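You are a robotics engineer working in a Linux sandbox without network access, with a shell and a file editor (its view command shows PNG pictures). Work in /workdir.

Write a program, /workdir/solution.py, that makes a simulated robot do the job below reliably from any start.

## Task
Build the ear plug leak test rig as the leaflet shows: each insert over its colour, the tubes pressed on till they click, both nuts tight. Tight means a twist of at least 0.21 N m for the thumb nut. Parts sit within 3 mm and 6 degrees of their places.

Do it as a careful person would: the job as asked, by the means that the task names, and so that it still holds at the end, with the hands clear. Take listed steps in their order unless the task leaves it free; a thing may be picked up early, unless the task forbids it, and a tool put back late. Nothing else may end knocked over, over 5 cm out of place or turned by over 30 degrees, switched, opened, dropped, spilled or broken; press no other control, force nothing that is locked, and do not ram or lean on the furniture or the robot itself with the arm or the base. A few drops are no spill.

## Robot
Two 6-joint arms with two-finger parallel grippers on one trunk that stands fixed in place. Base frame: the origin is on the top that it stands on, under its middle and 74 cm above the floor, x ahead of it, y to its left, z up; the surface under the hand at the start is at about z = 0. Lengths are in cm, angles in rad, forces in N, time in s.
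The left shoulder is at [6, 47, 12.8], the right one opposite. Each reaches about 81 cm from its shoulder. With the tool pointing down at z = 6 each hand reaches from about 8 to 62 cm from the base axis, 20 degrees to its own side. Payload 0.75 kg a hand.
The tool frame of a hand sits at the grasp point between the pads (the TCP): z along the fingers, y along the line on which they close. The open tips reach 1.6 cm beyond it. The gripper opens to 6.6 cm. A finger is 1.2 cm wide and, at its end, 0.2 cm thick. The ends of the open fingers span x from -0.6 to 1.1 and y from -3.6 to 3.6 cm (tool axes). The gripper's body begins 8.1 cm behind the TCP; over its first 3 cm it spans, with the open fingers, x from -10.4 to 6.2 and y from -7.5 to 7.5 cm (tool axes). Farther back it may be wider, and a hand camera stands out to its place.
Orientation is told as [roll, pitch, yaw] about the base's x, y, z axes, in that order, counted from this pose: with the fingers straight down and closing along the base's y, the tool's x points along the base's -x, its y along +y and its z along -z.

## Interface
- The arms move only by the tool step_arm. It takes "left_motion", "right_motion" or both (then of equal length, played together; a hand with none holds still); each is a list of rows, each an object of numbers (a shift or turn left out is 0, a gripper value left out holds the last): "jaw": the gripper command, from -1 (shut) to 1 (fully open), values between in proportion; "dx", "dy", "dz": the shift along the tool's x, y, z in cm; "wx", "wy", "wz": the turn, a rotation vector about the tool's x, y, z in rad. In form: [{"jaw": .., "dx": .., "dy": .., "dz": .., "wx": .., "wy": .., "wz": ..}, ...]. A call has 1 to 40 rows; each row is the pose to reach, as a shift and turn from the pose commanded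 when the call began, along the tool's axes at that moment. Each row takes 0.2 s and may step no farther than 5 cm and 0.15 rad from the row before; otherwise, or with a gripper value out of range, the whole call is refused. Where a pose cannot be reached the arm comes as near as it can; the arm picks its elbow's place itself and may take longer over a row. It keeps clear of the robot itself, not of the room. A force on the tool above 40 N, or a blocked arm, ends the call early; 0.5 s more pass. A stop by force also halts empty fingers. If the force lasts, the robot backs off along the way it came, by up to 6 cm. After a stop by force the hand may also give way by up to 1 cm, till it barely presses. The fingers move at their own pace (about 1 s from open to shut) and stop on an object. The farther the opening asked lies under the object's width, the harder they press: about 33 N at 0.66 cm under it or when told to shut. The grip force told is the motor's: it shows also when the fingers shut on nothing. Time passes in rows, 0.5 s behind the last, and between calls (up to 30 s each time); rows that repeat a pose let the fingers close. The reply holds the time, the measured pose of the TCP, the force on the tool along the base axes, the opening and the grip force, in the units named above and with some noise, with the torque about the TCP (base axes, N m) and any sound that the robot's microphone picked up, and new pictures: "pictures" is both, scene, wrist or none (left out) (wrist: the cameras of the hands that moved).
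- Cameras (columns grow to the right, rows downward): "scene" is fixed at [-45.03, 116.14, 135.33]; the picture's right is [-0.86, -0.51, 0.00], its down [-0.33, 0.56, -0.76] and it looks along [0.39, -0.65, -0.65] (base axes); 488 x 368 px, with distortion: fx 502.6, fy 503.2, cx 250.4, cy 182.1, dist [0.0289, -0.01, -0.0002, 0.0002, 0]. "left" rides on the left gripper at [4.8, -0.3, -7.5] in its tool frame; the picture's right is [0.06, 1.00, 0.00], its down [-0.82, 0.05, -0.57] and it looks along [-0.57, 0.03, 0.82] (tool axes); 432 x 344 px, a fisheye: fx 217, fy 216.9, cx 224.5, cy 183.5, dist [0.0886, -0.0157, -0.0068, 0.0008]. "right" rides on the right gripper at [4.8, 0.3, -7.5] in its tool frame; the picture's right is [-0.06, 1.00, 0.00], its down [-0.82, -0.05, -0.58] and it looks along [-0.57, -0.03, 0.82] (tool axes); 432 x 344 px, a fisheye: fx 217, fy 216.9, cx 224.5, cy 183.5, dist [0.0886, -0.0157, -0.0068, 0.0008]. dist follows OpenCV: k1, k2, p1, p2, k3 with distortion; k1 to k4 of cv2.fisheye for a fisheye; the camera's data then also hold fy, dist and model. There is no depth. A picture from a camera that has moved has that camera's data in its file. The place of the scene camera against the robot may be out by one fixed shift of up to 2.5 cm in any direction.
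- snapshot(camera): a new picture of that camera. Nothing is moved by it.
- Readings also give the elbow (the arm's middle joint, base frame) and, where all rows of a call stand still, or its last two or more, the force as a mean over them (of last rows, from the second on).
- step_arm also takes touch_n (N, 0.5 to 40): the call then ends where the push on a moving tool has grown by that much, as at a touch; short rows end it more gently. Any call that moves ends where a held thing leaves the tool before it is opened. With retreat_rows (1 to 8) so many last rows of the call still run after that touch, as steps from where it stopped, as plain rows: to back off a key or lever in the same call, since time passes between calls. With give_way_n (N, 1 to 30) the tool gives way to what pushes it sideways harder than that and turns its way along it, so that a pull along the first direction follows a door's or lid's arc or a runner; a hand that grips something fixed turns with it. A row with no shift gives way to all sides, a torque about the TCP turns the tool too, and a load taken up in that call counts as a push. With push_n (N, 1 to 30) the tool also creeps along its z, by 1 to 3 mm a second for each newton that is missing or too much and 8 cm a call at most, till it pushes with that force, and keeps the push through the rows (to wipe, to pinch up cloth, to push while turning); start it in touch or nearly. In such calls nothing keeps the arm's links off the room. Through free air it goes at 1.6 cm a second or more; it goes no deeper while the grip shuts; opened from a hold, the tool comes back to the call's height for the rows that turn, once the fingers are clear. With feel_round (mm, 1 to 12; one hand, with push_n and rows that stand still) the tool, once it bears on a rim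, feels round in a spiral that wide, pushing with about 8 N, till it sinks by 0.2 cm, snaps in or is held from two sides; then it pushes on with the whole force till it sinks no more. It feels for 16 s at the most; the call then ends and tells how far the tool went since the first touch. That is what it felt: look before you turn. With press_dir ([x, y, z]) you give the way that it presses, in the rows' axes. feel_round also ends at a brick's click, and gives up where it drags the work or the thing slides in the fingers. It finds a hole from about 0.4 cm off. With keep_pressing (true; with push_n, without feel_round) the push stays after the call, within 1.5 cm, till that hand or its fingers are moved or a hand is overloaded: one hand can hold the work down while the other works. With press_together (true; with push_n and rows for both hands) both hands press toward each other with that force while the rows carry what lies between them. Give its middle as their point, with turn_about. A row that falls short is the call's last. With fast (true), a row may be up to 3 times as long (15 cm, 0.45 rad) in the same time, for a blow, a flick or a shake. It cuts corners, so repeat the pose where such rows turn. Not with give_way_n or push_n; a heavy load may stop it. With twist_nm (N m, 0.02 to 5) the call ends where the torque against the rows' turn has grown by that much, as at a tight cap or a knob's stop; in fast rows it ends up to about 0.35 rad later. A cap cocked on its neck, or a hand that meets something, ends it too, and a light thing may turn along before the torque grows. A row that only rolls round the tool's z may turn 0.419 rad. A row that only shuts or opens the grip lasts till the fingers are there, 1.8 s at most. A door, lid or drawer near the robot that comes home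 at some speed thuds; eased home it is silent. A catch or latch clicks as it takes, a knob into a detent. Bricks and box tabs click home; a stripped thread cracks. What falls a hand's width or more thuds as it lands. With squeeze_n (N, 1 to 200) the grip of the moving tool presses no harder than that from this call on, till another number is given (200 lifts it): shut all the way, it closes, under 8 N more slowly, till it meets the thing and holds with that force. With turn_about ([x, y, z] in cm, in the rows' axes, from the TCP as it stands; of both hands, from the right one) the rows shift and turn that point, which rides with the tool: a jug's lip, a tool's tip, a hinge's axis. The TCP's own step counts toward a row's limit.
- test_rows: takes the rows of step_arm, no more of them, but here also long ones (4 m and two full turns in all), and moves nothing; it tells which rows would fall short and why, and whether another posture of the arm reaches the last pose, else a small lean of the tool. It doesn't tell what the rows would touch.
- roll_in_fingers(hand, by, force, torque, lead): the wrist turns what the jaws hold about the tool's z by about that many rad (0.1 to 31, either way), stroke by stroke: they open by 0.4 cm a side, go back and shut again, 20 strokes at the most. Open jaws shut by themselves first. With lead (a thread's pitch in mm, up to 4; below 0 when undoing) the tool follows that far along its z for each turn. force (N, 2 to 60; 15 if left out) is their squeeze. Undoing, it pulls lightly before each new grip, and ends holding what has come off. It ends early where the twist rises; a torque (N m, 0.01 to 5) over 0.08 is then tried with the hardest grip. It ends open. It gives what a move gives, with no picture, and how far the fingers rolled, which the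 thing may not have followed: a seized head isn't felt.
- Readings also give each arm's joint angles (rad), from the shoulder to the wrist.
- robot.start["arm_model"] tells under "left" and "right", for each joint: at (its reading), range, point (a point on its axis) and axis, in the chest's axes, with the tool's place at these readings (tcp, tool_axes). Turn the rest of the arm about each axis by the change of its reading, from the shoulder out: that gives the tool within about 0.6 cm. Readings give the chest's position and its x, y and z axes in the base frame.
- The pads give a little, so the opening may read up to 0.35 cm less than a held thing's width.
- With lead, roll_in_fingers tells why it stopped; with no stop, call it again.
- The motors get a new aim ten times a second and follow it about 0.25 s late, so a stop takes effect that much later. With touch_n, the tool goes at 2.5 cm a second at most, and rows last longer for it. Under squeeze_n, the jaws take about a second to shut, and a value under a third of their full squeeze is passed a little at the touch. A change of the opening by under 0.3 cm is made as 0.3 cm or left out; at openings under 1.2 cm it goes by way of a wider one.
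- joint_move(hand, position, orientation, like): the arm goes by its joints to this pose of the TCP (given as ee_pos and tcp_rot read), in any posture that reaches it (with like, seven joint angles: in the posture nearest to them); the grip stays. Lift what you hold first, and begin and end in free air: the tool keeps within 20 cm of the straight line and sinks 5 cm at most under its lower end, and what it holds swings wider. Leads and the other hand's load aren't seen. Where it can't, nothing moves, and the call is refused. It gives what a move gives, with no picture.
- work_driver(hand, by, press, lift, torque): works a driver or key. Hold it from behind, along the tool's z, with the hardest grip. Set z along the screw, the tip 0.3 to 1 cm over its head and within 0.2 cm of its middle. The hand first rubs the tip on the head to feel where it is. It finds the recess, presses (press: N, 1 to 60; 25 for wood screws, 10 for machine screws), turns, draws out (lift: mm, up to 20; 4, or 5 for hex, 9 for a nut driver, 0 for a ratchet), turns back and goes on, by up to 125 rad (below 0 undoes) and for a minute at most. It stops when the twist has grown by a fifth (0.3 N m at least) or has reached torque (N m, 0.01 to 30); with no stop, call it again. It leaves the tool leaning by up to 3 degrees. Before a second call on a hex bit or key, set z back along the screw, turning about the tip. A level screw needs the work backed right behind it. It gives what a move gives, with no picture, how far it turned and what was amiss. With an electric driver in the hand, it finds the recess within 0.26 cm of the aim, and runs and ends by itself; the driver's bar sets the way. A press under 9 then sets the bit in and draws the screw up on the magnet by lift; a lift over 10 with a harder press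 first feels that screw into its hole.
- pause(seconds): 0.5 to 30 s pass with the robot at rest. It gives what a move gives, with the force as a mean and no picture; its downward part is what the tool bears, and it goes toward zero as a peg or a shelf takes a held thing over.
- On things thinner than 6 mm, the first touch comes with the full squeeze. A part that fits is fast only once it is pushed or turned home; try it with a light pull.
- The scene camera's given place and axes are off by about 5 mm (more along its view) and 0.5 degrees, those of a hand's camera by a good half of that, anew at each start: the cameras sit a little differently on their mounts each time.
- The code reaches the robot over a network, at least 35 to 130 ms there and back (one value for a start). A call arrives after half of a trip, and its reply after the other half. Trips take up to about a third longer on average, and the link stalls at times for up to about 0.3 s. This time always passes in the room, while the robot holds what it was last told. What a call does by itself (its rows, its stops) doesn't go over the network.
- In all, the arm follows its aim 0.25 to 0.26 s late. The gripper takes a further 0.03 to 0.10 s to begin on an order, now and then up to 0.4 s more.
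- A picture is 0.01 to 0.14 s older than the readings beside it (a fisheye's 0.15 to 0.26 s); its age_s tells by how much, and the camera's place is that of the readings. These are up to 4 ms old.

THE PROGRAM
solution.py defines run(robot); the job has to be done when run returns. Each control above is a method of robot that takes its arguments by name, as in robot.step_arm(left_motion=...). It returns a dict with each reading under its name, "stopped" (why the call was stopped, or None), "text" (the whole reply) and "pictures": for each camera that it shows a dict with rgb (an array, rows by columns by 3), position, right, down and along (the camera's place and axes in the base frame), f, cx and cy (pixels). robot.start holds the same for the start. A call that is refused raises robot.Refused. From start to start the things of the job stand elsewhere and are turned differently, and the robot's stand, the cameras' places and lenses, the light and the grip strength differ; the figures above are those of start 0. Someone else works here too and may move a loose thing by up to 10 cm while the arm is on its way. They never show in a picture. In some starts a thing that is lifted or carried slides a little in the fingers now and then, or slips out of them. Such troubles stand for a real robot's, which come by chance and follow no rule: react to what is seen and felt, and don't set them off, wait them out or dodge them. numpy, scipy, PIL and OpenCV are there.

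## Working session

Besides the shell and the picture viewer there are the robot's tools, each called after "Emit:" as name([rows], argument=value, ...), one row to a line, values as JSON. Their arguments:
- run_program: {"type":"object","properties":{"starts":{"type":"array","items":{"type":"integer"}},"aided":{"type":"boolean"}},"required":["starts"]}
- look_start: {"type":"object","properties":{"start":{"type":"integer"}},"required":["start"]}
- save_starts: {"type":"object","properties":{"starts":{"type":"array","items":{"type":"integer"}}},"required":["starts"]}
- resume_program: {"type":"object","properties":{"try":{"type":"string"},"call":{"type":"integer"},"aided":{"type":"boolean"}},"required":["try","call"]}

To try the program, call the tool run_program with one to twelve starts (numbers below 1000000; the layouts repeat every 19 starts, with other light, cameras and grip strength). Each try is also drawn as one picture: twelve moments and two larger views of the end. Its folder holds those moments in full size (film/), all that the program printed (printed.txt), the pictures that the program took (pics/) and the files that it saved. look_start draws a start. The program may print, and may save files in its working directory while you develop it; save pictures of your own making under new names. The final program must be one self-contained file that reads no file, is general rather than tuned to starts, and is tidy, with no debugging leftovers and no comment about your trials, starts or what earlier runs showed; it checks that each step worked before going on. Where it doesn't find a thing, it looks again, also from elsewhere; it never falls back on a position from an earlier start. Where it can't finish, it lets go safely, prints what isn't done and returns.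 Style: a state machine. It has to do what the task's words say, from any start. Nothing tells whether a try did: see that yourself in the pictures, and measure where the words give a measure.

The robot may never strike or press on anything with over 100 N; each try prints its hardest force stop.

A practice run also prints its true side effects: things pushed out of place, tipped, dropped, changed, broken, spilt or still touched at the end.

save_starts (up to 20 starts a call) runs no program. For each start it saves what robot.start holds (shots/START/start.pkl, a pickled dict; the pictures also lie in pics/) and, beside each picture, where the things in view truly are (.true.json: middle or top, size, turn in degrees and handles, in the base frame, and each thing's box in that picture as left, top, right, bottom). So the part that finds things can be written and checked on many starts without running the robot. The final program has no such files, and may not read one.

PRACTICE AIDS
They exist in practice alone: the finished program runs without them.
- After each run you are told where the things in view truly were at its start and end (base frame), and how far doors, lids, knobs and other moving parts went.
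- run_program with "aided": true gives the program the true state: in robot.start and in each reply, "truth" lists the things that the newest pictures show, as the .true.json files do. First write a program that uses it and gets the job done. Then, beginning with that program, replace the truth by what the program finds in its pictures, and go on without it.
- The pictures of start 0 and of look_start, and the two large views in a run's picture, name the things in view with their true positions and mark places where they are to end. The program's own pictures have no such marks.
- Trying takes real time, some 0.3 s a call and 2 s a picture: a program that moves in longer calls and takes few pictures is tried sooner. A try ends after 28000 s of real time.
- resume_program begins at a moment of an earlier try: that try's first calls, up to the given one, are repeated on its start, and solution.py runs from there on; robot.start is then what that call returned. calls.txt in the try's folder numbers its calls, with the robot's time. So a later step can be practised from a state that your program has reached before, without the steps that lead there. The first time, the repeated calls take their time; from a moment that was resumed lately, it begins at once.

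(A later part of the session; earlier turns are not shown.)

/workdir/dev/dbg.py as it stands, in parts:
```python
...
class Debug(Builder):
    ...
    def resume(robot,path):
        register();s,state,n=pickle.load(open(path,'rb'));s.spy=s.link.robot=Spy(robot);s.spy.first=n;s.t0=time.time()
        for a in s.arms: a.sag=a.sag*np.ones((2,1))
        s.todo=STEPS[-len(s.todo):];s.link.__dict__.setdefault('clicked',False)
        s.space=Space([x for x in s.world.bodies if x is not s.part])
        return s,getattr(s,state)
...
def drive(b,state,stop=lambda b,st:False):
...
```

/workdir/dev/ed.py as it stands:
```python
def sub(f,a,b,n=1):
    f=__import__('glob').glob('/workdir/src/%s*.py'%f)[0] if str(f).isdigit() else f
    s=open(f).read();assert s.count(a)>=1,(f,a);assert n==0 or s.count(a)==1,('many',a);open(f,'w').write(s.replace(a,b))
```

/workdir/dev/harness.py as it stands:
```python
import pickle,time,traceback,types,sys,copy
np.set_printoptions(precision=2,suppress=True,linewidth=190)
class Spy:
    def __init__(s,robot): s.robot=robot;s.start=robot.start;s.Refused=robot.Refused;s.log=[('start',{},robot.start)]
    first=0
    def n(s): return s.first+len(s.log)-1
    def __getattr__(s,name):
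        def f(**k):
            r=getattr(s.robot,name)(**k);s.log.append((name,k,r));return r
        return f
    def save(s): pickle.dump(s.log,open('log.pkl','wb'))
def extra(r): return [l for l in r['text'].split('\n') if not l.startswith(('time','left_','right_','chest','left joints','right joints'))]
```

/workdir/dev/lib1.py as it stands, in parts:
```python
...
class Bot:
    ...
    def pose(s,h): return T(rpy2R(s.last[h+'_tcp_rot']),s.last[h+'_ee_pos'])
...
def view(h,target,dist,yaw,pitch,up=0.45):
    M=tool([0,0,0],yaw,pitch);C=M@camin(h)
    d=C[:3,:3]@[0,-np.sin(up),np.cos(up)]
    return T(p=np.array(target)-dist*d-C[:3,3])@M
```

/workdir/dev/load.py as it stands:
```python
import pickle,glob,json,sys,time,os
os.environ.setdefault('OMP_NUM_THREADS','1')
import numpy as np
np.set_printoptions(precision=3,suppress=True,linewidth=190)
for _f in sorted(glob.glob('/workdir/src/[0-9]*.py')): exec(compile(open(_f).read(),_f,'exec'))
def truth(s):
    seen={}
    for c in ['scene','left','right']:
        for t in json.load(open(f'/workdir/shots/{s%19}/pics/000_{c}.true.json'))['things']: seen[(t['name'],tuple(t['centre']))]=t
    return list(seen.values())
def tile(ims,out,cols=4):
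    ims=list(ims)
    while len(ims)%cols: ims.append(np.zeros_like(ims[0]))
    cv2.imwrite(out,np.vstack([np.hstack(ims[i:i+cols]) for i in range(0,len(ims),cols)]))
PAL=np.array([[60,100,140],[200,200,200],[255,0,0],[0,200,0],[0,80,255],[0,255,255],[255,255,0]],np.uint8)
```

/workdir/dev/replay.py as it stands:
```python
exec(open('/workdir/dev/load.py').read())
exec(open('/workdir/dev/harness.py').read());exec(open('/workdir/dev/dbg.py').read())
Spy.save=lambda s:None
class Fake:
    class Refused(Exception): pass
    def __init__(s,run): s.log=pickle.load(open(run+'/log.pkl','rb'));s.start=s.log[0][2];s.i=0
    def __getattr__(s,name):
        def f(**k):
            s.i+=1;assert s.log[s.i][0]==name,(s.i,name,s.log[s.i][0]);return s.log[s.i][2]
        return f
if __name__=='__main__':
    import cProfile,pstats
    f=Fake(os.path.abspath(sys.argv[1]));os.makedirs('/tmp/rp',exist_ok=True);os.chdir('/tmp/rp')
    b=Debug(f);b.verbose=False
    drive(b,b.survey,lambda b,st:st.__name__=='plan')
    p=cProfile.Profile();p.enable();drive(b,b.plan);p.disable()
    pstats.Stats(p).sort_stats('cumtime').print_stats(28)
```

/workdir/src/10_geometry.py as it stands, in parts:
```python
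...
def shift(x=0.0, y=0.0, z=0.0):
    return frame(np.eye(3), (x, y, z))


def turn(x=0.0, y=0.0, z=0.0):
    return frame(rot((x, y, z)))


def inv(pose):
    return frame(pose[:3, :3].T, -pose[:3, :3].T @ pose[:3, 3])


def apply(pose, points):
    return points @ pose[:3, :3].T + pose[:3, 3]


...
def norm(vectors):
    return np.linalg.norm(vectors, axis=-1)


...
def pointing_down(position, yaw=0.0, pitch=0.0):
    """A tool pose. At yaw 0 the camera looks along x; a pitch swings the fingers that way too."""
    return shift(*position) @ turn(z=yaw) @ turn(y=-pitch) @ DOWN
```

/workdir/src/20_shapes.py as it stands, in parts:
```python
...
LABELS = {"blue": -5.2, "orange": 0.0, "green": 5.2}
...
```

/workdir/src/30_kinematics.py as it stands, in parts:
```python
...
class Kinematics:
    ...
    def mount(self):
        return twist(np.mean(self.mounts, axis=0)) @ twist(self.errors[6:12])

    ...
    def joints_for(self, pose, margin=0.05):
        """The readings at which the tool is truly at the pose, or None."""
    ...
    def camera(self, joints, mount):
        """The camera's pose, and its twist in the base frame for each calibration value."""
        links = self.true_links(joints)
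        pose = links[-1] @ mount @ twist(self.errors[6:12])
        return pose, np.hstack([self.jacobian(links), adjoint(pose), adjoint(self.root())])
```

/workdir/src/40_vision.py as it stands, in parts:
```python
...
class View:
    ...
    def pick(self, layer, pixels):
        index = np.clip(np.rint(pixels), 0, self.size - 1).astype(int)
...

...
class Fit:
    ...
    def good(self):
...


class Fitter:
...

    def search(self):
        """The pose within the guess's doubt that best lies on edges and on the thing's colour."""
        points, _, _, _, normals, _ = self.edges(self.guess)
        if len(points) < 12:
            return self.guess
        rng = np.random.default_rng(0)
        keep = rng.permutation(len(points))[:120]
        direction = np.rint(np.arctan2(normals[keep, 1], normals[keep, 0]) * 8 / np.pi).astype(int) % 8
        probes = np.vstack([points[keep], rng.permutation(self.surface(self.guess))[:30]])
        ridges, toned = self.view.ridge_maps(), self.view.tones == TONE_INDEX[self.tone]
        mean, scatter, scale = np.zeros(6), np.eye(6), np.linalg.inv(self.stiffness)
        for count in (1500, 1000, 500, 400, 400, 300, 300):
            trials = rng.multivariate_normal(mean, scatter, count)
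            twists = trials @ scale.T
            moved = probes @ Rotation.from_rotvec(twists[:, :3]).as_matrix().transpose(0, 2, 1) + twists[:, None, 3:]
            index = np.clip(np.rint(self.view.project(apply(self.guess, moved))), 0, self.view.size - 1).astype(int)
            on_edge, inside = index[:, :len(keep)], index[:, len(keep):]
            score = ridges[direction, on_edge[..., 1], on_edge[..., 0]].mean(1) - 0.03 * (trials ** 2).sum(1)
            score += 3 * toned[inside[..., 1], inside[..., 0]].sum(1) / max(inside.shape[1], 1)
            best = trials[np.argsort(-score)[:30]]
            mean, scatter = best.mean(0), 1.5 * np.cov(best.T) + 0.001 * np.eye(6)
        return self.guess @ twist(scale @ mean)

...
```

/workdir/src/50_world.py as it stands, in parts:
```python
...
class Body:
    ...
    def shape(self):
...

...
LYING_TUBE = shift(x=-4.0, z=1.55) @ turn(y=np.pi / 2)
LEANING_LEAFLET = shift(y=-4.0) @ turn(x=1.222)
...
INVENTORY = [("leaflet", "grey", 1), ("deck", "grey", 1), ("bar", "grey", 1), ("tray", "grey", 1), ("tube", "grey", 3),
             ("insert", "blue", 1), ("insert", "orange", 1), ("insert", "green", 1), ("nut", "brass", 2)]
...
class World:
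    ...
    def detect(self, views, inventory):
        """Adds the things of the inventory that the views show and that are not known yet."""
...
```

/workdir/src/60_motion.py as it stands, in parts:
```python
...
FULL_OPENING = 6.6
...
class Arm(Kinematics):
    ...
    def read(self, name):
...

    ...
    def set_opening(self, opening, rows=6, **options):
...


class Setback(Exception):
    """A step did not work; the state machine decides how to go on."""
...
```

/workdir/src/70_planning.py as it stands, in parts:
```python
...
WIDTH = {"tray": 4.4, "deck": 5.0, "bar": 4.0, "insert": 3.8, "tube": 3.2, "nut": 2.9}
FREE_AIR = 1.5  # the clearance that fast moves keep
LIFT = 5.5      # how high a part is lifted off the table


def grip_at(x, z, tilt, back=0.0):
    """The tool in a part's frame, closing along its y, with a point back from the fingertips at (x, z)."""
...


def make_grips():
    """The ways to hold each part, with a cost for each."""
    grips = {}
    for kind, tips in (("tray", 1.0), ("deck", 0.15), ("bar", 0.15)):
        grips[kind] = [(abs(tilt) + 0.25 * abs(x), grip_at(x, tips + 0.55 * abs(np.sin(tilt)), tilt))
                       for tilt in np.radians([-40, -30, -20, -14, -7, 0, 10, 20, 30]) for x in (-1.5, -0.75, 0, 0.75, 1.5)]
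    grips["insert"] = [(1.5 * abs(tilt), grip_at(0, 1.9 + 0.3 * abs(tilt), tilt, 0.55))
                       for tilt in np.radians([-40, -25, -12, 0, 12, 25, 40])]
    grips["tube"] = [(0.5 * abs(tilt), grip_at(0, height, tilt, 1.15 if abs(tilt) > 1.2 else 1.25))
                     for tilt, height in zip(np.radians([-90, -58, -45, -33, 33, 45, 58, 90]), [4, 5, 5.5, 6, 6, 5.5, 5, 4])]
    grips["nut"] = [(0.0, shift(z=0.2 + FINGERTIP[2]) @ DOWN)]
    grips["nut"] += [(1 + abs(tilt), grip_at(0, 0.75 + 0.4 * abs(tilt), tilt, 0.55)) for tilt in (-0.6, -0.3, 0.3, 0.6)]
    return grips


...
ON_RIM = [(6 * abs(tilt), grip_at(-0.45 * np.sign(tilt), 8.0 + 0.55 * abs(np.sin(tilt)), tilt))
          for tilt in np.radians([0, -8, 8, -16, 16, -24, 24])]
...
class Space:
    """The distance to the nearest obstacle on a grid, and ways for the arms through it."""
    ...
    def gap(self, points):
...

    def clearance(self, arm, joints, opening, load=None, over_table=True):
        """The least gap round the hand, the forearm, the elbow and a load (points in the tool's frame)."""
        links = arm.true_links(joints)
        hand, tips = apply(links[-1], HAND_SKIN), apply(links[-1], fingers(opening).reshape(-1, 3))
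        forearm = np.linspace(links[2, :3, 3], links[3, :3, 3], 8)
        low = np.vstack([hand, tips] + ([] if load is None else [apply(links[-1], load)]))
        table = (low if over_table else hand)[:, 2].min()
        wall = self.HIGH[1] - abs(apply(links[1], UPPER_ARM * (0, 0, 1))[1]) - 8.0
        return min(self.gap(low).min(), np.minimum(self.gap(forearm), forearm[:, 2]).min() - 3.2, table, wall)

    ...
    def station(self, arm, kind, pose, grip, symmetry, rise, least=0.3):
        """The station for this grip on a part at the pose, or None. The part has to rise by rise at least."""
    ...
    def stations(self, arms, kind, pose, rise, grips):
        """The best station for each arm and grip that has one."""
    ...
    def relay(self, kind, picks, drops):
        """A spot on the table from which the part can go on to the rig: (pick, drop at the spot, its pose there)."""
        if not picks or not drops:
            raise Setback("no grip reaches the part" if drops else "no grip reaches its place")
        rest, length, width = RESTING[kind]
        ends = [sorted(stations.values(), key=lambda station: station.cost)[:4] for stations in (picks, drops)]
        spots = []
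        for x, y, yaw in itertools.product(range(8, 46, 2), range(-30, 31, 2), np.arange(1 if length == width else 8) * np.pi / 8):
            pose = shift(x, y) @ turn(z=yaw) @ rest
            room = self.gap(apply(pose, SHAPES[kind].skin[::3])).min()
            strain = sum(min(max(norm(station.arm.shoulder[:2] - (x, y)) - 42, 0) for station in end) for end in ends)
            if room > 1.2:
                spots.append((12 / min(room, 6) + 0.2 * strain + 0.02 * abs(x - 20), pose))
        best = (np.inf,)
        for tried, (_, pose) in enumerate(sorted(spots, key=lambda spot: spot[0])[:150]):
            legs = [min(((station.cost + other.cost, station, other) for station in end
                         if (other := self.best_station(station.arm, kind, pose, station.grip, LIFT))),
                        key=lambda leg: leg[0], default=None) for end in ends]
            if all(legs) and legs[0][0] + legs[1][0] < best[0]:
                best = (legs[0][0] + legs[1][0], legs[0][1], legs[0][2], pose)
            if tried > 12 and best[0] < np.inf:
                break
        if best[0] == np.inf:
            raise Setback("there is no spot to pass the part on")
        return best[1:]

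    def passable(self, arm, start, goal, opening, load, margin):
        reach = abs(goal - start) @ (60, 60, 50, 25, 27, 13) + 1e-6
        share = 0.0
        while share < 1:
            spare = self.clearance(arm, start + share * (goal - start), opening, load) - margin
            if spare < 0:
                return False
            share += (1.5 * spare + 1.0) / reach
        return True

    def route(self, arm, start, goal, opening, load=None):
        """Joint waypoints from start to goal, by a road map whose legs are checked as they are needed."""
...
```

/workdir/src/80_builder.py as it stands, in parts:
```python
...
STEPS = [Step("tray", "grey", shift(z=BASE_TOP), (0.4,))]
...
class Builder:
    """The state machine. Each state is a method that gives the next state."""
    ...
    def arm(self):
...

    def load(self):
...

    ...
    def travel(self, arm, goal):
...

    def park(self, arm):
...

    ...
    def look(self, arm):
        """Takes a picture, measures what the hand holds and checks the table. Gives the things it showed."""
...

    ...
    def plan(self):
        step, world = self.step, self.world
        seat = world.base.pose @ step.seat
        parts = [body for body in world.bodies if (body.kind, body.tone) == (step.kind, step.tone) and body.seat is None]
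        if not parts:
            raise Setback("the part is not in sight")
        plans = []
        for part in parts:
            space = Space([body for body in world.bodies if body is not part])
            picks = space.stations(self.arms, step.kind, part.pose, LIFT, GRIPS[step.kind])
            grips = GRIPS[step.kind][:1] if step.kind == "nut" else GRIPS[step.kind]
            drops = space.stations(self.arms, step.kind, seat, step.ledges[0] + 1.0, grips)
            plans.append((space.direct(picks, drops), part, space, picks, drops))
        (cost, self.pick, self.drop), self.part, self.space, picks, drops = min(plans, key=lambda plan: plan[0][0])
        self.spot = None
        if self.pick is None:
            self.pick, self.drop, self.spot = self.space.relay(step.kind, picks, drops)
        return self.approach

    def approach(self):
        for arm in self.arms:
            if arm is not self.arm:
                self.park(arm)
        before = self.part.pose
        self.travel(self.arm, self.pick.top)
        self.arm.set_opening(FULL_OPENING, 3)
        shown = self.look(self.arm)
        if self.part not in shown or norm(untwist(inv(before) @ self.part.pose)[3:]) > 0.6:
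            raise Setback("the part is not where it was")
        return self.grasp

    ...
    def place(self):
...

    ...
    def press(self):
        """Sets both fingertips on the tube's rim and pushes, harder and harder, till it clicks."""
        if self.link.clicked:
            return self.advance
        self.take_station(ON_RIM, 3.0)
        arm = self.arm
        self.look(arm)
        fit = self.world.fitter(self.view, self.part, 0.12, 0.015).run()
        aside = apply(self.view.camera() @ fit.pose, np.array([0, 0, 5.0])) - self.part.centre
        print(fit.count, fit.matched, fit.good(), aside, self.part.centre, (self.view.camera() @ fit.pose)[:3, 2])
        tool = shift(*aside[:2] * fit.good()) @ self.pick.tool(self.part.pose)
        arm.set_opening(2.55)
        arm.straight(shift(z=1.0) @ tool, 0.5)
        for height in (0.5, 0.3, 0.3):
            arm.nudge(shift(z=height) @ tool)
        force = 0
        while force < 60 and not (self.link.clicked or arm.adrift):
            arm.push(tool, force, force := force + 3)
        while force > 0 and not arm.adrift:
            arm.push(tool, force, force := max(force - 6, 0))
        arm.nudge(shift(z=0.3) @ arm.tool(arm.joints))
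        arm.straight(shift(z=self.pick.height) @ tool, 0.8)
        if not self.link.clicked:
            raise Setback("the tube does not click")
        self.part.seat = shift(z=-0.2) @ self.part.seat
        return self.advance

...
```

```bash
cd /workdir && cat > dev/t5.py <<'EOF'
exec(open('/workdir/dev/load.py').read())
class R: start=pickle.load(open('/workdir/shots/0/start.pkl','rb'))
def world(s):
    B=[]
    for t in truth(s):
        k={'plate':'deck'}.get(t['name'].split()[-1],t['name'].split()[-1]);P=shift(*t['centre'][:2])
        if k in('base','deck','bar','tray','insert','nut'): B.append(Body(k,'brass' if k=='nut' else 'grey',P@turn(z=np.radians(t['yaw']))))
        if k=='tube': B.append(Body(k,'grey',P@turn(z=np.radians(t['yaw']+90))@LYING_TUBE))
        if k=='leaflet': B.append(Body(k,'grey',P@turn(z=np.radians(t['yaw']))@shift(y=-5.35)@LEANING_LEAFLET))
    if not any(b.kind=='leaflet' for b in B):
        LF=pickle.load(open('/workdir/dev/leaflets.pkl','rb'))
        B.append(Body('leaflet','grey',LF[s if s in LF else 0]))
    for b,c in zip([b for b in B if b.kind=='insert'],LABELS): b.tone=c
    return sorted(B,key=lambda b:b.kind!='base')
def tilt(g): return np.degrees(np.arctan2(-g[0,2],-g[2,2]))
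def simulate(b,out):
    for step in STEPS:
        b.todo=[step]
        for _ in range(3):
            t=time.process_time()
            try: b.plan()
            except Setback as e:
                out.append('<<%s: %s>>'%(step.kind,e));c=[x for x in b.world.bodies if (x.kind,x.tone)==(step.kind,step.tone) and x.seat is None]
                if c: c[0].pose=b.world.base.pose@step.seat;c[0].seat=step.seat
                break
            p,q=b.pick,b.drop;ld=apply(inv(p.symmetry@p.grip),b.part.shape.skin)
            try: n=len(b.space.route(p.arm,p.top,q.top,WIDTH[step.kind],apply(inv(p.grip),b.part.shape.skin)))
            except Setback: n='X'
            out.append('%s:%s%.1f/%d/%s%s'%(step.kind[:3],p.arm.name[0],p.cost+q.cost,tilt(p.grip),n,'' if b.spot is None else '>(%d,%d)'%tuple(b.spot[:2,3]))+('[%ds]'%(time.process_time()-t) if time.process_time()-t>8 else ''))
            b.part.pose=b.place()
            if b.spot is None: b.part.seat=step.seat;break
        if step.kind=='tube':
            sp=Space([x for x in b.world.bodies if x is not b.part]);S=sp.stations(b.arms,'tube',b.world.base.pose@step.seat,3.0,ON_RIM).values()
            out.append('rim%d'%tilt(min(S,key=lambda s:s.cost).grip) if S else '<<rim>>')
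if __name__=='__main__':
  for s in map(int,sys.argv[1:]):
    b=Builder(R);b.world.bodies=world(s);b.world.base=b.world.bodies[0];out=[];t0=time.time()
    simulate(b,out)
    print(s,'%.0fs'%(time.time()-t0),' '.join(out),flush=True)
EOF
python - <<'EOF'
exec(open('/workdir/dev/ed.py').read())
sub(70,'''                     for tilt, height in zip(np.radians([-90, -58, -45, -33, 33, 45, 58, 90]), [4, 5, 5.5, 6, 6, 5.5, 5, 4])]
''','''                     for tilt, height in zip(np.radians([-58, -45, -33, 33, 45, 58]), [5, 5.5, 6, 6, 5.5, 5])]
    grips["tube"] += [(1 + 0.1 * abs(height - 4), grip_at(0, height, tilt, 1.15))
                      for tilt in np.radians([-90, -79, -68, 68, 79, 90]) for height in (1.8, 4.0, 6.2)]
''')
EOF
(python dev/t5.py 0 1 2 3 4 5 6 7 8 9 > dev/o1.txt &  python dev/t5.py 10 11 12 13 14 15 16 17 18 > dev/o2.txt; wait); cat dev/o1.txt dev/o2.txt
```

```text
0 26s tra:l2.1/-14/2 dec:l3.6/-14/2 ins:l4.4/11/2 ins:r3.5/0/3 ins:l3.5/-12/2 tub:r2.0/-58/2 rim0 tub:l3.7/57/2 rim-8 tub:r2.3/68/2>(23,-31) tub:r2.3/-58/2 rim0 bar:r1.9/-14/2 nut:l1.1/0/2 nut:l1.0/0/1>(14,-6) nut:r1.1/0/2
1 35s tra:r2.2/-14/1 dec:l1.3/0/3>(16,-6) dec:r2.4/-14/2 ins:r3.5/-12/2 ins:r3.3/0/2 ins:r4.1/-25/2 tub:r1.9/-58/2 rim-16 tub:r3.5/57/2 rim0 tub:r2.6/-58/2 rim0 bar:r1.9/-7/2 <<nut: no grip reaches its place>> nut:l1.0/0/1>(14,6) nut:r1.1/0/2
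2 29s tra:l2.3/-14/2 dec:l2.4/-20/2 ins:r2.8/0/1 ins:r3.3/-12/2 ins:l3.8/-25/2 tub:r1.9/-58/2 rim0 tub:r5.6/57/2 rim0 tub:l4.6/68/4>(13,0) tub:r2.5/44/3 rim0 bar:r1.6/0/2 nut:l1.2/0/2 nut:l1.5/0/3>(14,-6) nut:r1.1/0/2
3 27s tra:l2.2/-14/3 dec:l3.0/-20/2 ins:r3.0/0/1 ins:r3.2/0/1 ins:r3.5/0/1 tub:r2.0/-58/2 rim0 tub:r3.3/57/2 rim0 tub:r1.8/79/1>(15,-21) tub:r2.7/44/2 rim0 bar:r1.6/0/2 nut:l1.1/0/2 nut:l1.7/17/2>(14,-2) nut:r1.1/0/2
4 22s tra:l2.2/-14/1 dec:l2.3/-14/2 ins:r4.3/24/2 ins:r3.3/0/2 ins:l3.5/-12/1 tub:r2.0/44/3 rim0 tub:r2.9/44/2 rim0 tub:l1.7/-79/3>(15,-7) tub:r2.8/-58/3 rim0 bar:r2.3/29/2 nut:l1.1/0/2 nut:l1.8/17/2>(14,6) nut:r1.1/0/2
5 27s tra:l2.7/-14/1 dec:l1.6/29/1>(22,30) dec:l2.5/-14/2 ins:r3.5/0/2 ins:r3.5/0/3 ins:l3.6/0/2 tub:r1.9/44/2 rim0 tub:l2.4/79/2>(16,30) tub:l3.0/-58/2 rim0 tub:r1.7/79/3>(12,2) tub:l2.7/-58/2 rim0 bar:r1.8/-7/2 nut:r1.9/17/2>(18,-24) nut:r1.1/0/2 nut:l1.2/0/2
6 30s tra:r2.2/-14/4 dec:l1.1/0/2>(16,-2) dec:r2.4/-14/2 ins:r3.9/-25/1 ins:r3.8/-12/1 ins:r4.5/-40/2 tub:l2.2/-58/2 rim0 tub:r4.3/57/4 rim0 tub:r2.4/-79/3>(20,-32) tub:r3.6/44/2 rim0 bar:r1.7/0/2 nut:l1.0/0/1>(14,6) nut:r1.1/0/1 nut:r1.9/-17/2>(20,-24) nut:r1.1/0/2
7 20s tra:l2.4/-14/2 dec:l2.5/-14/1 ins:r3.0/0/2 ins:r3.3/-12/1 ins:l3.6/-12/2 tub:r2.0/44/2 rim0 tub:r2.9/-58/2 rim0 tub:l2.1/68/3>(9,-10) tub:r2.5/-58/2 rim0 bar:r1.7/0/2 nut:l1.1/0/2 nut:r1.9/17/3>(22,-28) nut:r1.2/0/2
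8 20s tra:r2.7/-14/1 dec:l1.2/0/1>(18,8) dec:r2.3/-14/2 ins:r3.2/0/2 ins:r3.3/-12/3 ins:l4.4/-25/2 tub:r2.7/57/2 rim0 tub:r3.0/-58/2 rim0 tub:r2.0/79/2>(22,-26) tub:r2.4/-58/2 rim0 bar:r1.6/0/2 nut:l2.2/0/2 nut:r1.1/0/2
9 22s tra:r2.1/-14/2 dec:l2.4/-20/2 ins:r2.9/0/2 ins:r3.3/0/2 ins:l3.9/-12/2 tub:r2.3/-58/3 rim0 tub:r3.4/57/2 rim0 tub:r2.2/68/2>(23,-31) tub:r2.4/-58/2 rim0 bar:r1.6/0/2 nut:l1.1/0/2 nut:l2.2/34/3>(12,2) nut:r1.2/0/2
10 35s tra:r2.2/-14/2 dec:l2.4/-14/2 ins:r3.4/-12/2 ins:r3.7/-12/2 ins:r4.3/11/2 tub:r2.0/-58/3 rim0 tub:r3.4/57/2 rim0 tub:r2.0/79/1>(16,-20) tub:r2.4/44/3 rim0 bar:r1.7/-7/2 nut:l1.1/0/2 nut:l1.0/0/3>(14,-6) nut:r1.1/0/2
11 31s tra:r2.3/-14/1 dec:l2.3/-14/2 ins:r3.5/0/2 ins:r3.3/-12/2 ins:l3.4/-12/1 tub:r2.0/44/2 rim0 tub:r2.9/-58/2 rim0 tub:l6.5/32/2 rim0 bar:r1.7/-7/2 nut:l2.0/0/2 nut:l1.7/17/3>(14,-2) nut:r1.1/0/2
12 23s tra:r2.1/-14/2 dec:r2.5/-14/2 ins:r3.5/-12/2 ins:r5.0/39/2 ins:l3.0/0/2 tub:r1.9/-58/2 rim0 tub:r3.0/44/2 rim0 tub:r3.2/-58/3 rim0 bar:r2.0/-14/2 nut:l1.9/0/2 nut:l1.7/17/3>(14,6) nut:r1.1/0/2
13 25s tra:r2.1/-14/2 dec:l1.5/29/1>(20,22) dec:l2.7/-20/2 ins:r3.3/-12/2 ins:r3.5/-12/1 ins:r3.4/0/2 tub:r2.0/44/2 rim0 tub:r3.1/44/2 rim0 tub:r2.8/44/3 rim0 bar:r1.6/-7/2 nut:l1.1/0/2 nut:l1.1/0/3>(14,-6) nut:r1.1/0/2
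14 18s tra:l2.1/-14/2 dec:l2.3/-14/2 ins:r4.0/-12/2 ins:r3.4/-12/2 ins:l3.7/0/1 tub:r2.1/-58/2 rim-8 tub:r3.2/57/2 rim-8 tub:r1.6/68/3>(12,-7) tub:l2.4/44/3 rim0 bar:r2.3/-30/2 nut:r1.3/0/2 nut:l1.1/0/2
15 22s tra:r3.2/-14/1 dec:l3.1/-20/2 ins:r3.1/0/2 ins:r3.3/0/1 ins:l3.6/-25/2 tub:r2.0/-58/2 rim-8 tub:r3.5/57/2 rim0 tub:r2.2/68/3>(16,-22) tub:r2.4/44/2 rim0 bar:r1.7/-7/2 nut:l1.1/0/2 nut:l1.1/0/3>(14,-6) nut:r1.1/0/2
16 21s tra:l2.3/-14/2 dec:l3.0/-14/2 ins:r3.4/-12/1 ins:r4.7/-25/2 ins:l3.5/-12/2 tub:r2.0/-58/2 rim0 tub:r3.0/-58/3 rim-8 tub:r1.7/-90/1>(20,-18) tub:r2.4/44/2 rim0 bar:r1.8/-7/2 nut:l1.2/0/2 nut:l2.1/34/2>(18,-18) nut:r1.1/0/2
17 24s tra:r2.2/-14/2 dec:l1.6/19/1>(32,28) dec:l2.3/-14/2 ins:r3.2/0/1 ins:r3.2/0/2 ins:r3.5/0/2 tub:r2.4/57/2 rim0 tub:r3.5/44/2 rim0 tub:l1.8/79/3>(13,0) tub:r2.6/44/3 rim0 bar:r1.7/0/2 nut:l1.1/0/2 nut:l1.7/17/1>(14,6) nut:r1.1/0/2
18 20s tra:r1.5/29/2>(14,-18) tra:r2.4/-14/1 dec:l1.2/0/1>(16,14) dec:r3.1/-20/2 ins:r2.9/0/2 ins:r3.2/-12/1 ins:r3.6/-12/2 tub:r2.0/-58/3 rim0 tub:r3.5/-58/3 rim0 tub:r1.8/-90/3>(20,-12) tub:r2.3/-58/2 rim0 bar:r1.6/0/2 <<nut: no grip reaches its place>> nut:r1.2/0/2
```

```bash
cd /workdir && python - <<'EOF'
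exec(open('/workdir/dev/ed.py').read())
sub(80,'''        print(fit.count, fit.matched, fit.good(), aside, self.part.centre, (self.view.camera() @ fit.pose)[:3, 2])
''','')
EOF
cat > dev/e4.py <<'EOF'
def run(robot):
    b,st=Debug.resume(robot,'/workdir/runs/032_start19/state315.pkl');Debug.verbose=False;Debug.pushes=False
    drive(b,st,lambda b,st:b.step.kind=='nut' and st.__name__=='plan')
EOF
python dev/build.py dev/dbg.py dev/e4.py; cat dev/build.py; head -5 runs/032_start19/calls.txt
```

```text
1569 lines
import sys,glob
src=''.join(open(f).read() for f in sorted(glob.glob('/workdir/src/[0-9]*.py'))).rstrip('\n')+'\n'
if len(sys.argv)>1: src+='\n\n'+open('/workdir/dev/harness.py').read()+''.join(open(f).read() for f in sys.argv[1:])
open('/workdir/solution.py','w').write(src)
print(src.count('\n'),'lines')
1 0.8 s joint_move
2 4.2 s step_arm
3 5.0 s joint_move
4 8.4 s step_arm
5 12.4 s step_arm
```

Emit:
resume_program(try="032_start19", call=315)

```text
start 19: the program ran to its end; ended at 1039 s after 112 calls; force stops 0; side effects: none; picture: runs/033_start19/film.png
truly, at the start (base frame, cm): leak rig base middle [32.3, -1.0, 9.5], turned -80.0 degrees; drip tray middle [17.8, 3.5, 1.3], turned -78.0 degrees; deck plate middle [35.0, 16.0, 0.5], turned 0.0 degrees; canal insert middle [6.1, -7.5, 2.2], turned -169.0 degrees; canal insert middle [27.0, -17.4, 2.2], turned -14.0 degrees; canal insert middle [36.4, 26.8, 2.2], turned -58.0 degrees; clamp bar middle [41.6, -35.2, 0.6], turned 74.0 degrees; water tube middle [45.5, 7.4, 1.5], turned 37.0 degrees; water tube middle [45.1, -2.0, 1.5], turned -97.0 degrees; water tube middle [17.5, -37.2, 1.5], turned 165.0 degrees; thumb nut middle [29.2, 24.5, 0.8], turned 117.0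 degrees; thumb nut middle [12.8, 17.3, 0.8], turned -146.0 degrees; teal swim shirt middle [33.3, 62.0, 3.0], its own corners (two of the hem, then the upper outer ends) [[25.6, 64.1, 0.2], [32.2, 59.1, 0.5], [32.1, 53.4, 0.1], [27.8, 70.9, 0.1]], the middle of its top edge [43.2, 59.5, 0.9], 18% lying open
truly, at the end (base frame, cm): leak rig base middle [32.3, -1.0, 9.5], turned -80.0 degrees; drip tray middle [32.2, -1.2, 2.9], turned -80.0 degrees; deck plate middle [32.2, -1.0, 6.1], turned 100.0 degrees; canal insert middle [31.3, 4.1, 7.8], turned 162.0 degrees; canal insert middle [32.2, -1.0, 7.8], turned -2.0 degrees; canal insert middle [33.2, -6.1, 7.8], turned -98.0 degrees; clamp bar middle [32.3, -1.1, 16.4], turned 100.0 degrees; water tube middle [32.2, -1.0, 11.8], turned -65.0 degrees; water tube middle [33.2, -6.1, 11.8], turned -168.0 degrees; water tube middle [31.3, 4.1, 11.8], turned -139.0 degrees; thumb nut middle [29.2, 24.5, 0.8], turned 117.0 degrees; thumb nut middle [12.8, 17.3, 0.8], turned -146.0 degrees; teal swim shirt middle [33.3, 62.0, 3.0], its own corners (two of the hem, then the upper outer ends) [[25.6, 64.1, 0.2], [32.2, 59.1, 0.5], [32.1, 53.4, 0.1], [27.8, 70.9, 0.1]], the middle of its top edge [43.2, 59.5, 0.9], 18% lying open; leak rig leaflet middle [60.4, -4.0, 13.3], turned -90.0 degrees
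#315 t781/1 plan tube at x = 5.2
    right [45.26 -1.96  1.5 ] cost 1.6 0.8 tilt 68 h 5.5 5.5 [ 23.7  -31.53]
#315 t781/2 approach tube at x = 5.2
   #319 look lt
#319 t799/10 grasp tube at x = 5.2
   #327 look l grip d [ 0.1  0.7  0.3  0.9 -0.2  0.9]
#327 t819/22 carry tube at x = 5.2
   #330 look  miss [[1.84, 0.92, 5.52]] Fz -0.2
#330 t831/34 seat tube at x = 5.2
#336 t846/46 release tube at x = 5.2
   #339 look t
#339 t853/50 plan tube at x = 5.2
    right [ 19.86 -30.11   1.55] cost 0.9 1.5 tilt -58 h 5.5 3.4 
#339 t853/51 approach tube at x = 5.2
   #343 look t
#343 t867/57 grasp tube at x = 5.2
   #351 look 
#351 t886/69 carry tube at x = 5.2
   #353 look bl
   #355 look bl grip d [-0.1  0.7 -0.  -0.8 -0.1 -0. ] miss [[-1.03, -1.89, 3.08]] Fz -1.6
#355 t902/83 seat tube at x = 5.2
   #364 look ln miss [[0.19, 0.67, 0.61]] Fz -0.3
#365 t915/95 release tube at x = 5.2
   #368 look bl
#368 t921/100 press tube at x = 5.2
   #370 look bl
   push 27 [ 0.3  0.1 -2.1] [-0.2  0.2 23.5] 2.62 heard: snap
#391 t957/128 advance tube at x = 5.2
#391 t957/128 plan bar at x = 0.0
    right [ 41.84 -35.24   0.6 ] cost 0.8 1.1 tilt -14 h 5.5 5.699999999999999 
#391 t957/130 approach bar at x = 0.0
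   #394 look lb
#394 t967/136 grasp bar at x = 0.0
   #402 look l grip d [-0.1 -0.   0.2  0.7 -1.5  0.2]
#402 t986/148 carry bar at x = 0.0
   #404 look b
   #406 look l miss [[1.8, 1.37, 4.99], [1.84, 1.37, 4.82]] Fz 3.7
#406 t999/162 seat bar at x = 0.0
   #417 look l miss [[0.51, 0.03, 2.67], [0.47, 0.03, 2.65]] Fz -2.6
   #423 look l miss [[0.33, 0.68, 0.47], [0.45, 0.7, 0.45]] Fz 1.1
#424 t1033/204 release bar at x = 0.0
   #427 look l
#427 t1039/211 advance bar at x = 0.0
```

```bash
cd /workdir && cat > dev/e4.py <<'EOF'
def run(robot):
    b,st=Debug.resume(robot,'/workdir/runs/033_start19/state427.pkl');Debug.verbose=False;Debug.pushes=False
    drive(b,st,lambda b,st:b.step.kind=='nut' and st.__name__=='seat')
EOF
python dev/build.py dev/dbg.py dev/e4.py; python -c "
import pickle,sys
exec(open('/workdir/dev/st.py').read())
b,st,n=pickle.load(open('runs/033_start19/state427.pkl','rb'));print(st,len(b.todo))"
```

```text
1569 lines
plan 2
```

Emit:
resume_program(try="033_start19", call=427)

```text
start 19: the program ran to its end; ended at 1056 s after 4 calls; force stops 0; side effects: none; picture: runs/034_start19/film.png
truly, at the start (base frame, cm): leak rig base middle [32.3, -1.0, 9.5], turned -80.0 degrees; drip tray middle [17.8, 3.5, 1.3], turned -78.0 degrees; deck plate middle [35.0, 16.0, 0.5], turned 0.0 degrees; canal insert middle [6.1, -7.5, 2.2], turned -169.0 degrees; canal insert middle [27.0, -17.4, 2.2], turned -14.0 degrees; canal insert middle [36.4, 26.8, 2.2], turned -58.0 degrees; clamp bar middle [41.6, -35.2, 0.6], turned 74.0 degrees; water tube middle [45.5, 7.4, 1.5], turned 37.0 degrees; water tube middle [45.1, -2.0, 1.5], turned -97.0 degrees; water tube middle [17.5, -37.2, 1.5], turned 165.0 degrees; thumb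 nut middle [29.2, 24.5, 0.8], turned 117.0 degrees; thumb nut middle [12.8, 17.3, 0.8], turned -146.0 degrees; teal swim shirt middle [33.3, 62.0, 3.0], its own corners (two of the hem, then the upper outer ends) [[25.6, 64.1, 0.2], [32.2, 59.1, 0.5], [32.1, 53.4, 0.1], [27.8, 70.9, 0.1]], the middle of its top edge [43.2, 59.5, 0.9], 18% lying open
truly, at the end (base frame, cm): leak rig base middle [32.3, -1.0, 9.5], turned -80.0 degrees; drip tray middle [32.2, -1.2, 2.9], turned -80.0 degrees; deck plate middle [32.2, -1.0, 6.1], turned 100.0 degrees; canal insert middle [31.3, 4.1, 7.8], turned 162.0 degrees; canal insert middle [32.2, -1.0, 7.8], turned -2.0 degrees; canal insert middle [33.2, -6.1, 7.8], turned -98.0 degrees; clamp bar middle [32.3, -1.1, 16.4], turned 100.0 degrees; water tube middle [32.2, -1.0, 11.8], turned -65.0 degrees; water tube middle [33.2, -6.1, 11.8], turned -168.0 degrees; water tube middle [31.3, 4.1, 11.8], turned -139.0 degrees; thumb nut middle [29.8, 32.0, 0.8], turned 114.0 degrees; thumb nut middle [12.8, 17.3, 0.8], turned -146.0 degrees; leak rig leaflet middle [60.4, -4.0, 13.3], turned -90.0 degrees
#427 t1039/1 plan nut at x = -9.8
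    left [29.3  24.48  0.75] cost 0.5 0.6 tilt -0 h 5.5 2.7 
#427 t1039/2 approach nut at x = -9.8
   #431 look bn GONE nut
Traceback (most recent call last):
  File "solution.py", line 1563, in drive
    st=state;state=state()
                   ~~~~~^^
  File "solution.py", line 1324, in approach
    raise Setback("the part is not where it was")
<run_path>.Setback: the part is not where it was
```

```bash
cd /workdir && cp -r src dev/src_bak1 && cat dev/ed.py && python - <<'EOF'
exec(open('/workdir/dev/ed.py').read())
sub(70,'''        table = (low if over_table else hand)[:, 2].min()
''','''        table = low[:, 2].min() - UNSEEN if over_table else hand[:, 2].min()
''')
sub(70,'''LIFT = 5.5      # how high a part is lifted off the table
''','''LIFT = 5.5      # how high a part is lifted off the table
UNSEEN = 3.5    # the height of what may lie on the table unnoticed
''')
sub(70,'''        ends = [sorted(stations.values(), key=lambda station: station.cost)[:4] for stations in (picks, drops)]
''','''        ends = [sorted(stations.values(), key=lambda station: station.cost)[:4] for stations in (picks, drops)]
''')
sub(70,'''    def passable(self''','''    def headroom(self, arm, opening, load):
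        """How far the hand has to rise to be in free air, as far as it can."""
        tool, reached = arm.tool(arm.joints), 0.0
        for height in np.arange(0, 24.0):
            joints = arm.joints_for(shift(z=height) @ tool, margin=0)
            if joints is None:
                break
            reached = height
            if self.clearance(arm, joints, opening, load) >= FREE_AIR:
                break
        return reached

    def lookouts(self, arm, target, opening, load=None):
        """Joints from which the camera has the target in sight, from different sides, the easiest first."""
        found = []
        for yaw in np.arange(12) * np.pi / 6:
            for height, pitch in ((15, -0.25), (21, -0.25), (15, 0.15), (21, 0.15), (27, -0.1), (24, 0.4)):
                tool = pointing_down((0, 0, 0), yaw, pitch)
                camera = tool @ arm.mount()
                eye = target - camera[:3, 2] * (height + 7 - target[2]) / -camera[2, 2]
                joints = arm.joints_for(shift(*eye - camera[:3, 3]) @ tool, margin=0.15)
                if (joints is not None and self.gap(np.linspace(target, eye, 16)[4:]).min() > 0.5
                        and self.clearance(arm, joints, opening, load) > FREE_AIR + 1):
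                    found.append((0.1 * height + abs(joints - arm.joints) @ (1, 1, 1, 0.5, 0.5, 0.3), joints))
                    break
        return sorted(found, key=lambda lookout: lookout[0])

    def passable(self''')
sub(80,'''            raise Setback("the part is not in sight")
        plans''','''            return self.search
        plans''')
sub(80,'''    def approach(self):
        for arm in self.arms:
            if arm is not self.arm:
                self.park(arm)
        before = self.part.pose
        self.travel(self.arm, self.pick.top)
        self.arm.set_opening(FULL_OPENING, 3)
        shown = self.look(self.arm)
''','''    def search(self):
        """Looks for the part: where it was last, from several sides, and then all over the table."""
        step, world, views = self.step, self.world, [self.view]
        last = world.last_seen.get((step.kind, step.tone), world.base.centre) * (1, 1, 0)
        targets = [last] * 3 + sorted(SEARCH_TARGETS, key=lambda target: norm(target - last))
        for count, target in enumerate(targets):
            world.detect(views[-3:], [item for item in INVENTORY if item[:2] == (step.kind, step.tone)])
            if world.loose(step):
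                return self.plan
            if self.look_at(target, count if count < 3 else 0):
                views.append(self.view)
        raise Setback("the part is nowhere to be seen")

    def approach(self):
        self.engage(self.pick.arm)
        before = self.part.pose
        self.travel(self.pick.top)
        self.arm.set_opening(FULL_OPENING, 3)
        shown = self.look()
''')
EOF
grep -n "self.look(\|self.travel(\|self.park(\|self.arm\b" src/80_builder.py | wc -l
```

```text
def sub(f,a,b,n=1):
    f=__import__('glob').glob('/workdir/src/%s*.py'%f)[0] if str(f).isdigit() else f
    s=open(f).read();assert s.count(a)>=1,(f,a);assert n==0 or s.count(a)==1,('many',a);open(f,'w').write(s.replace(a,b))
26
```

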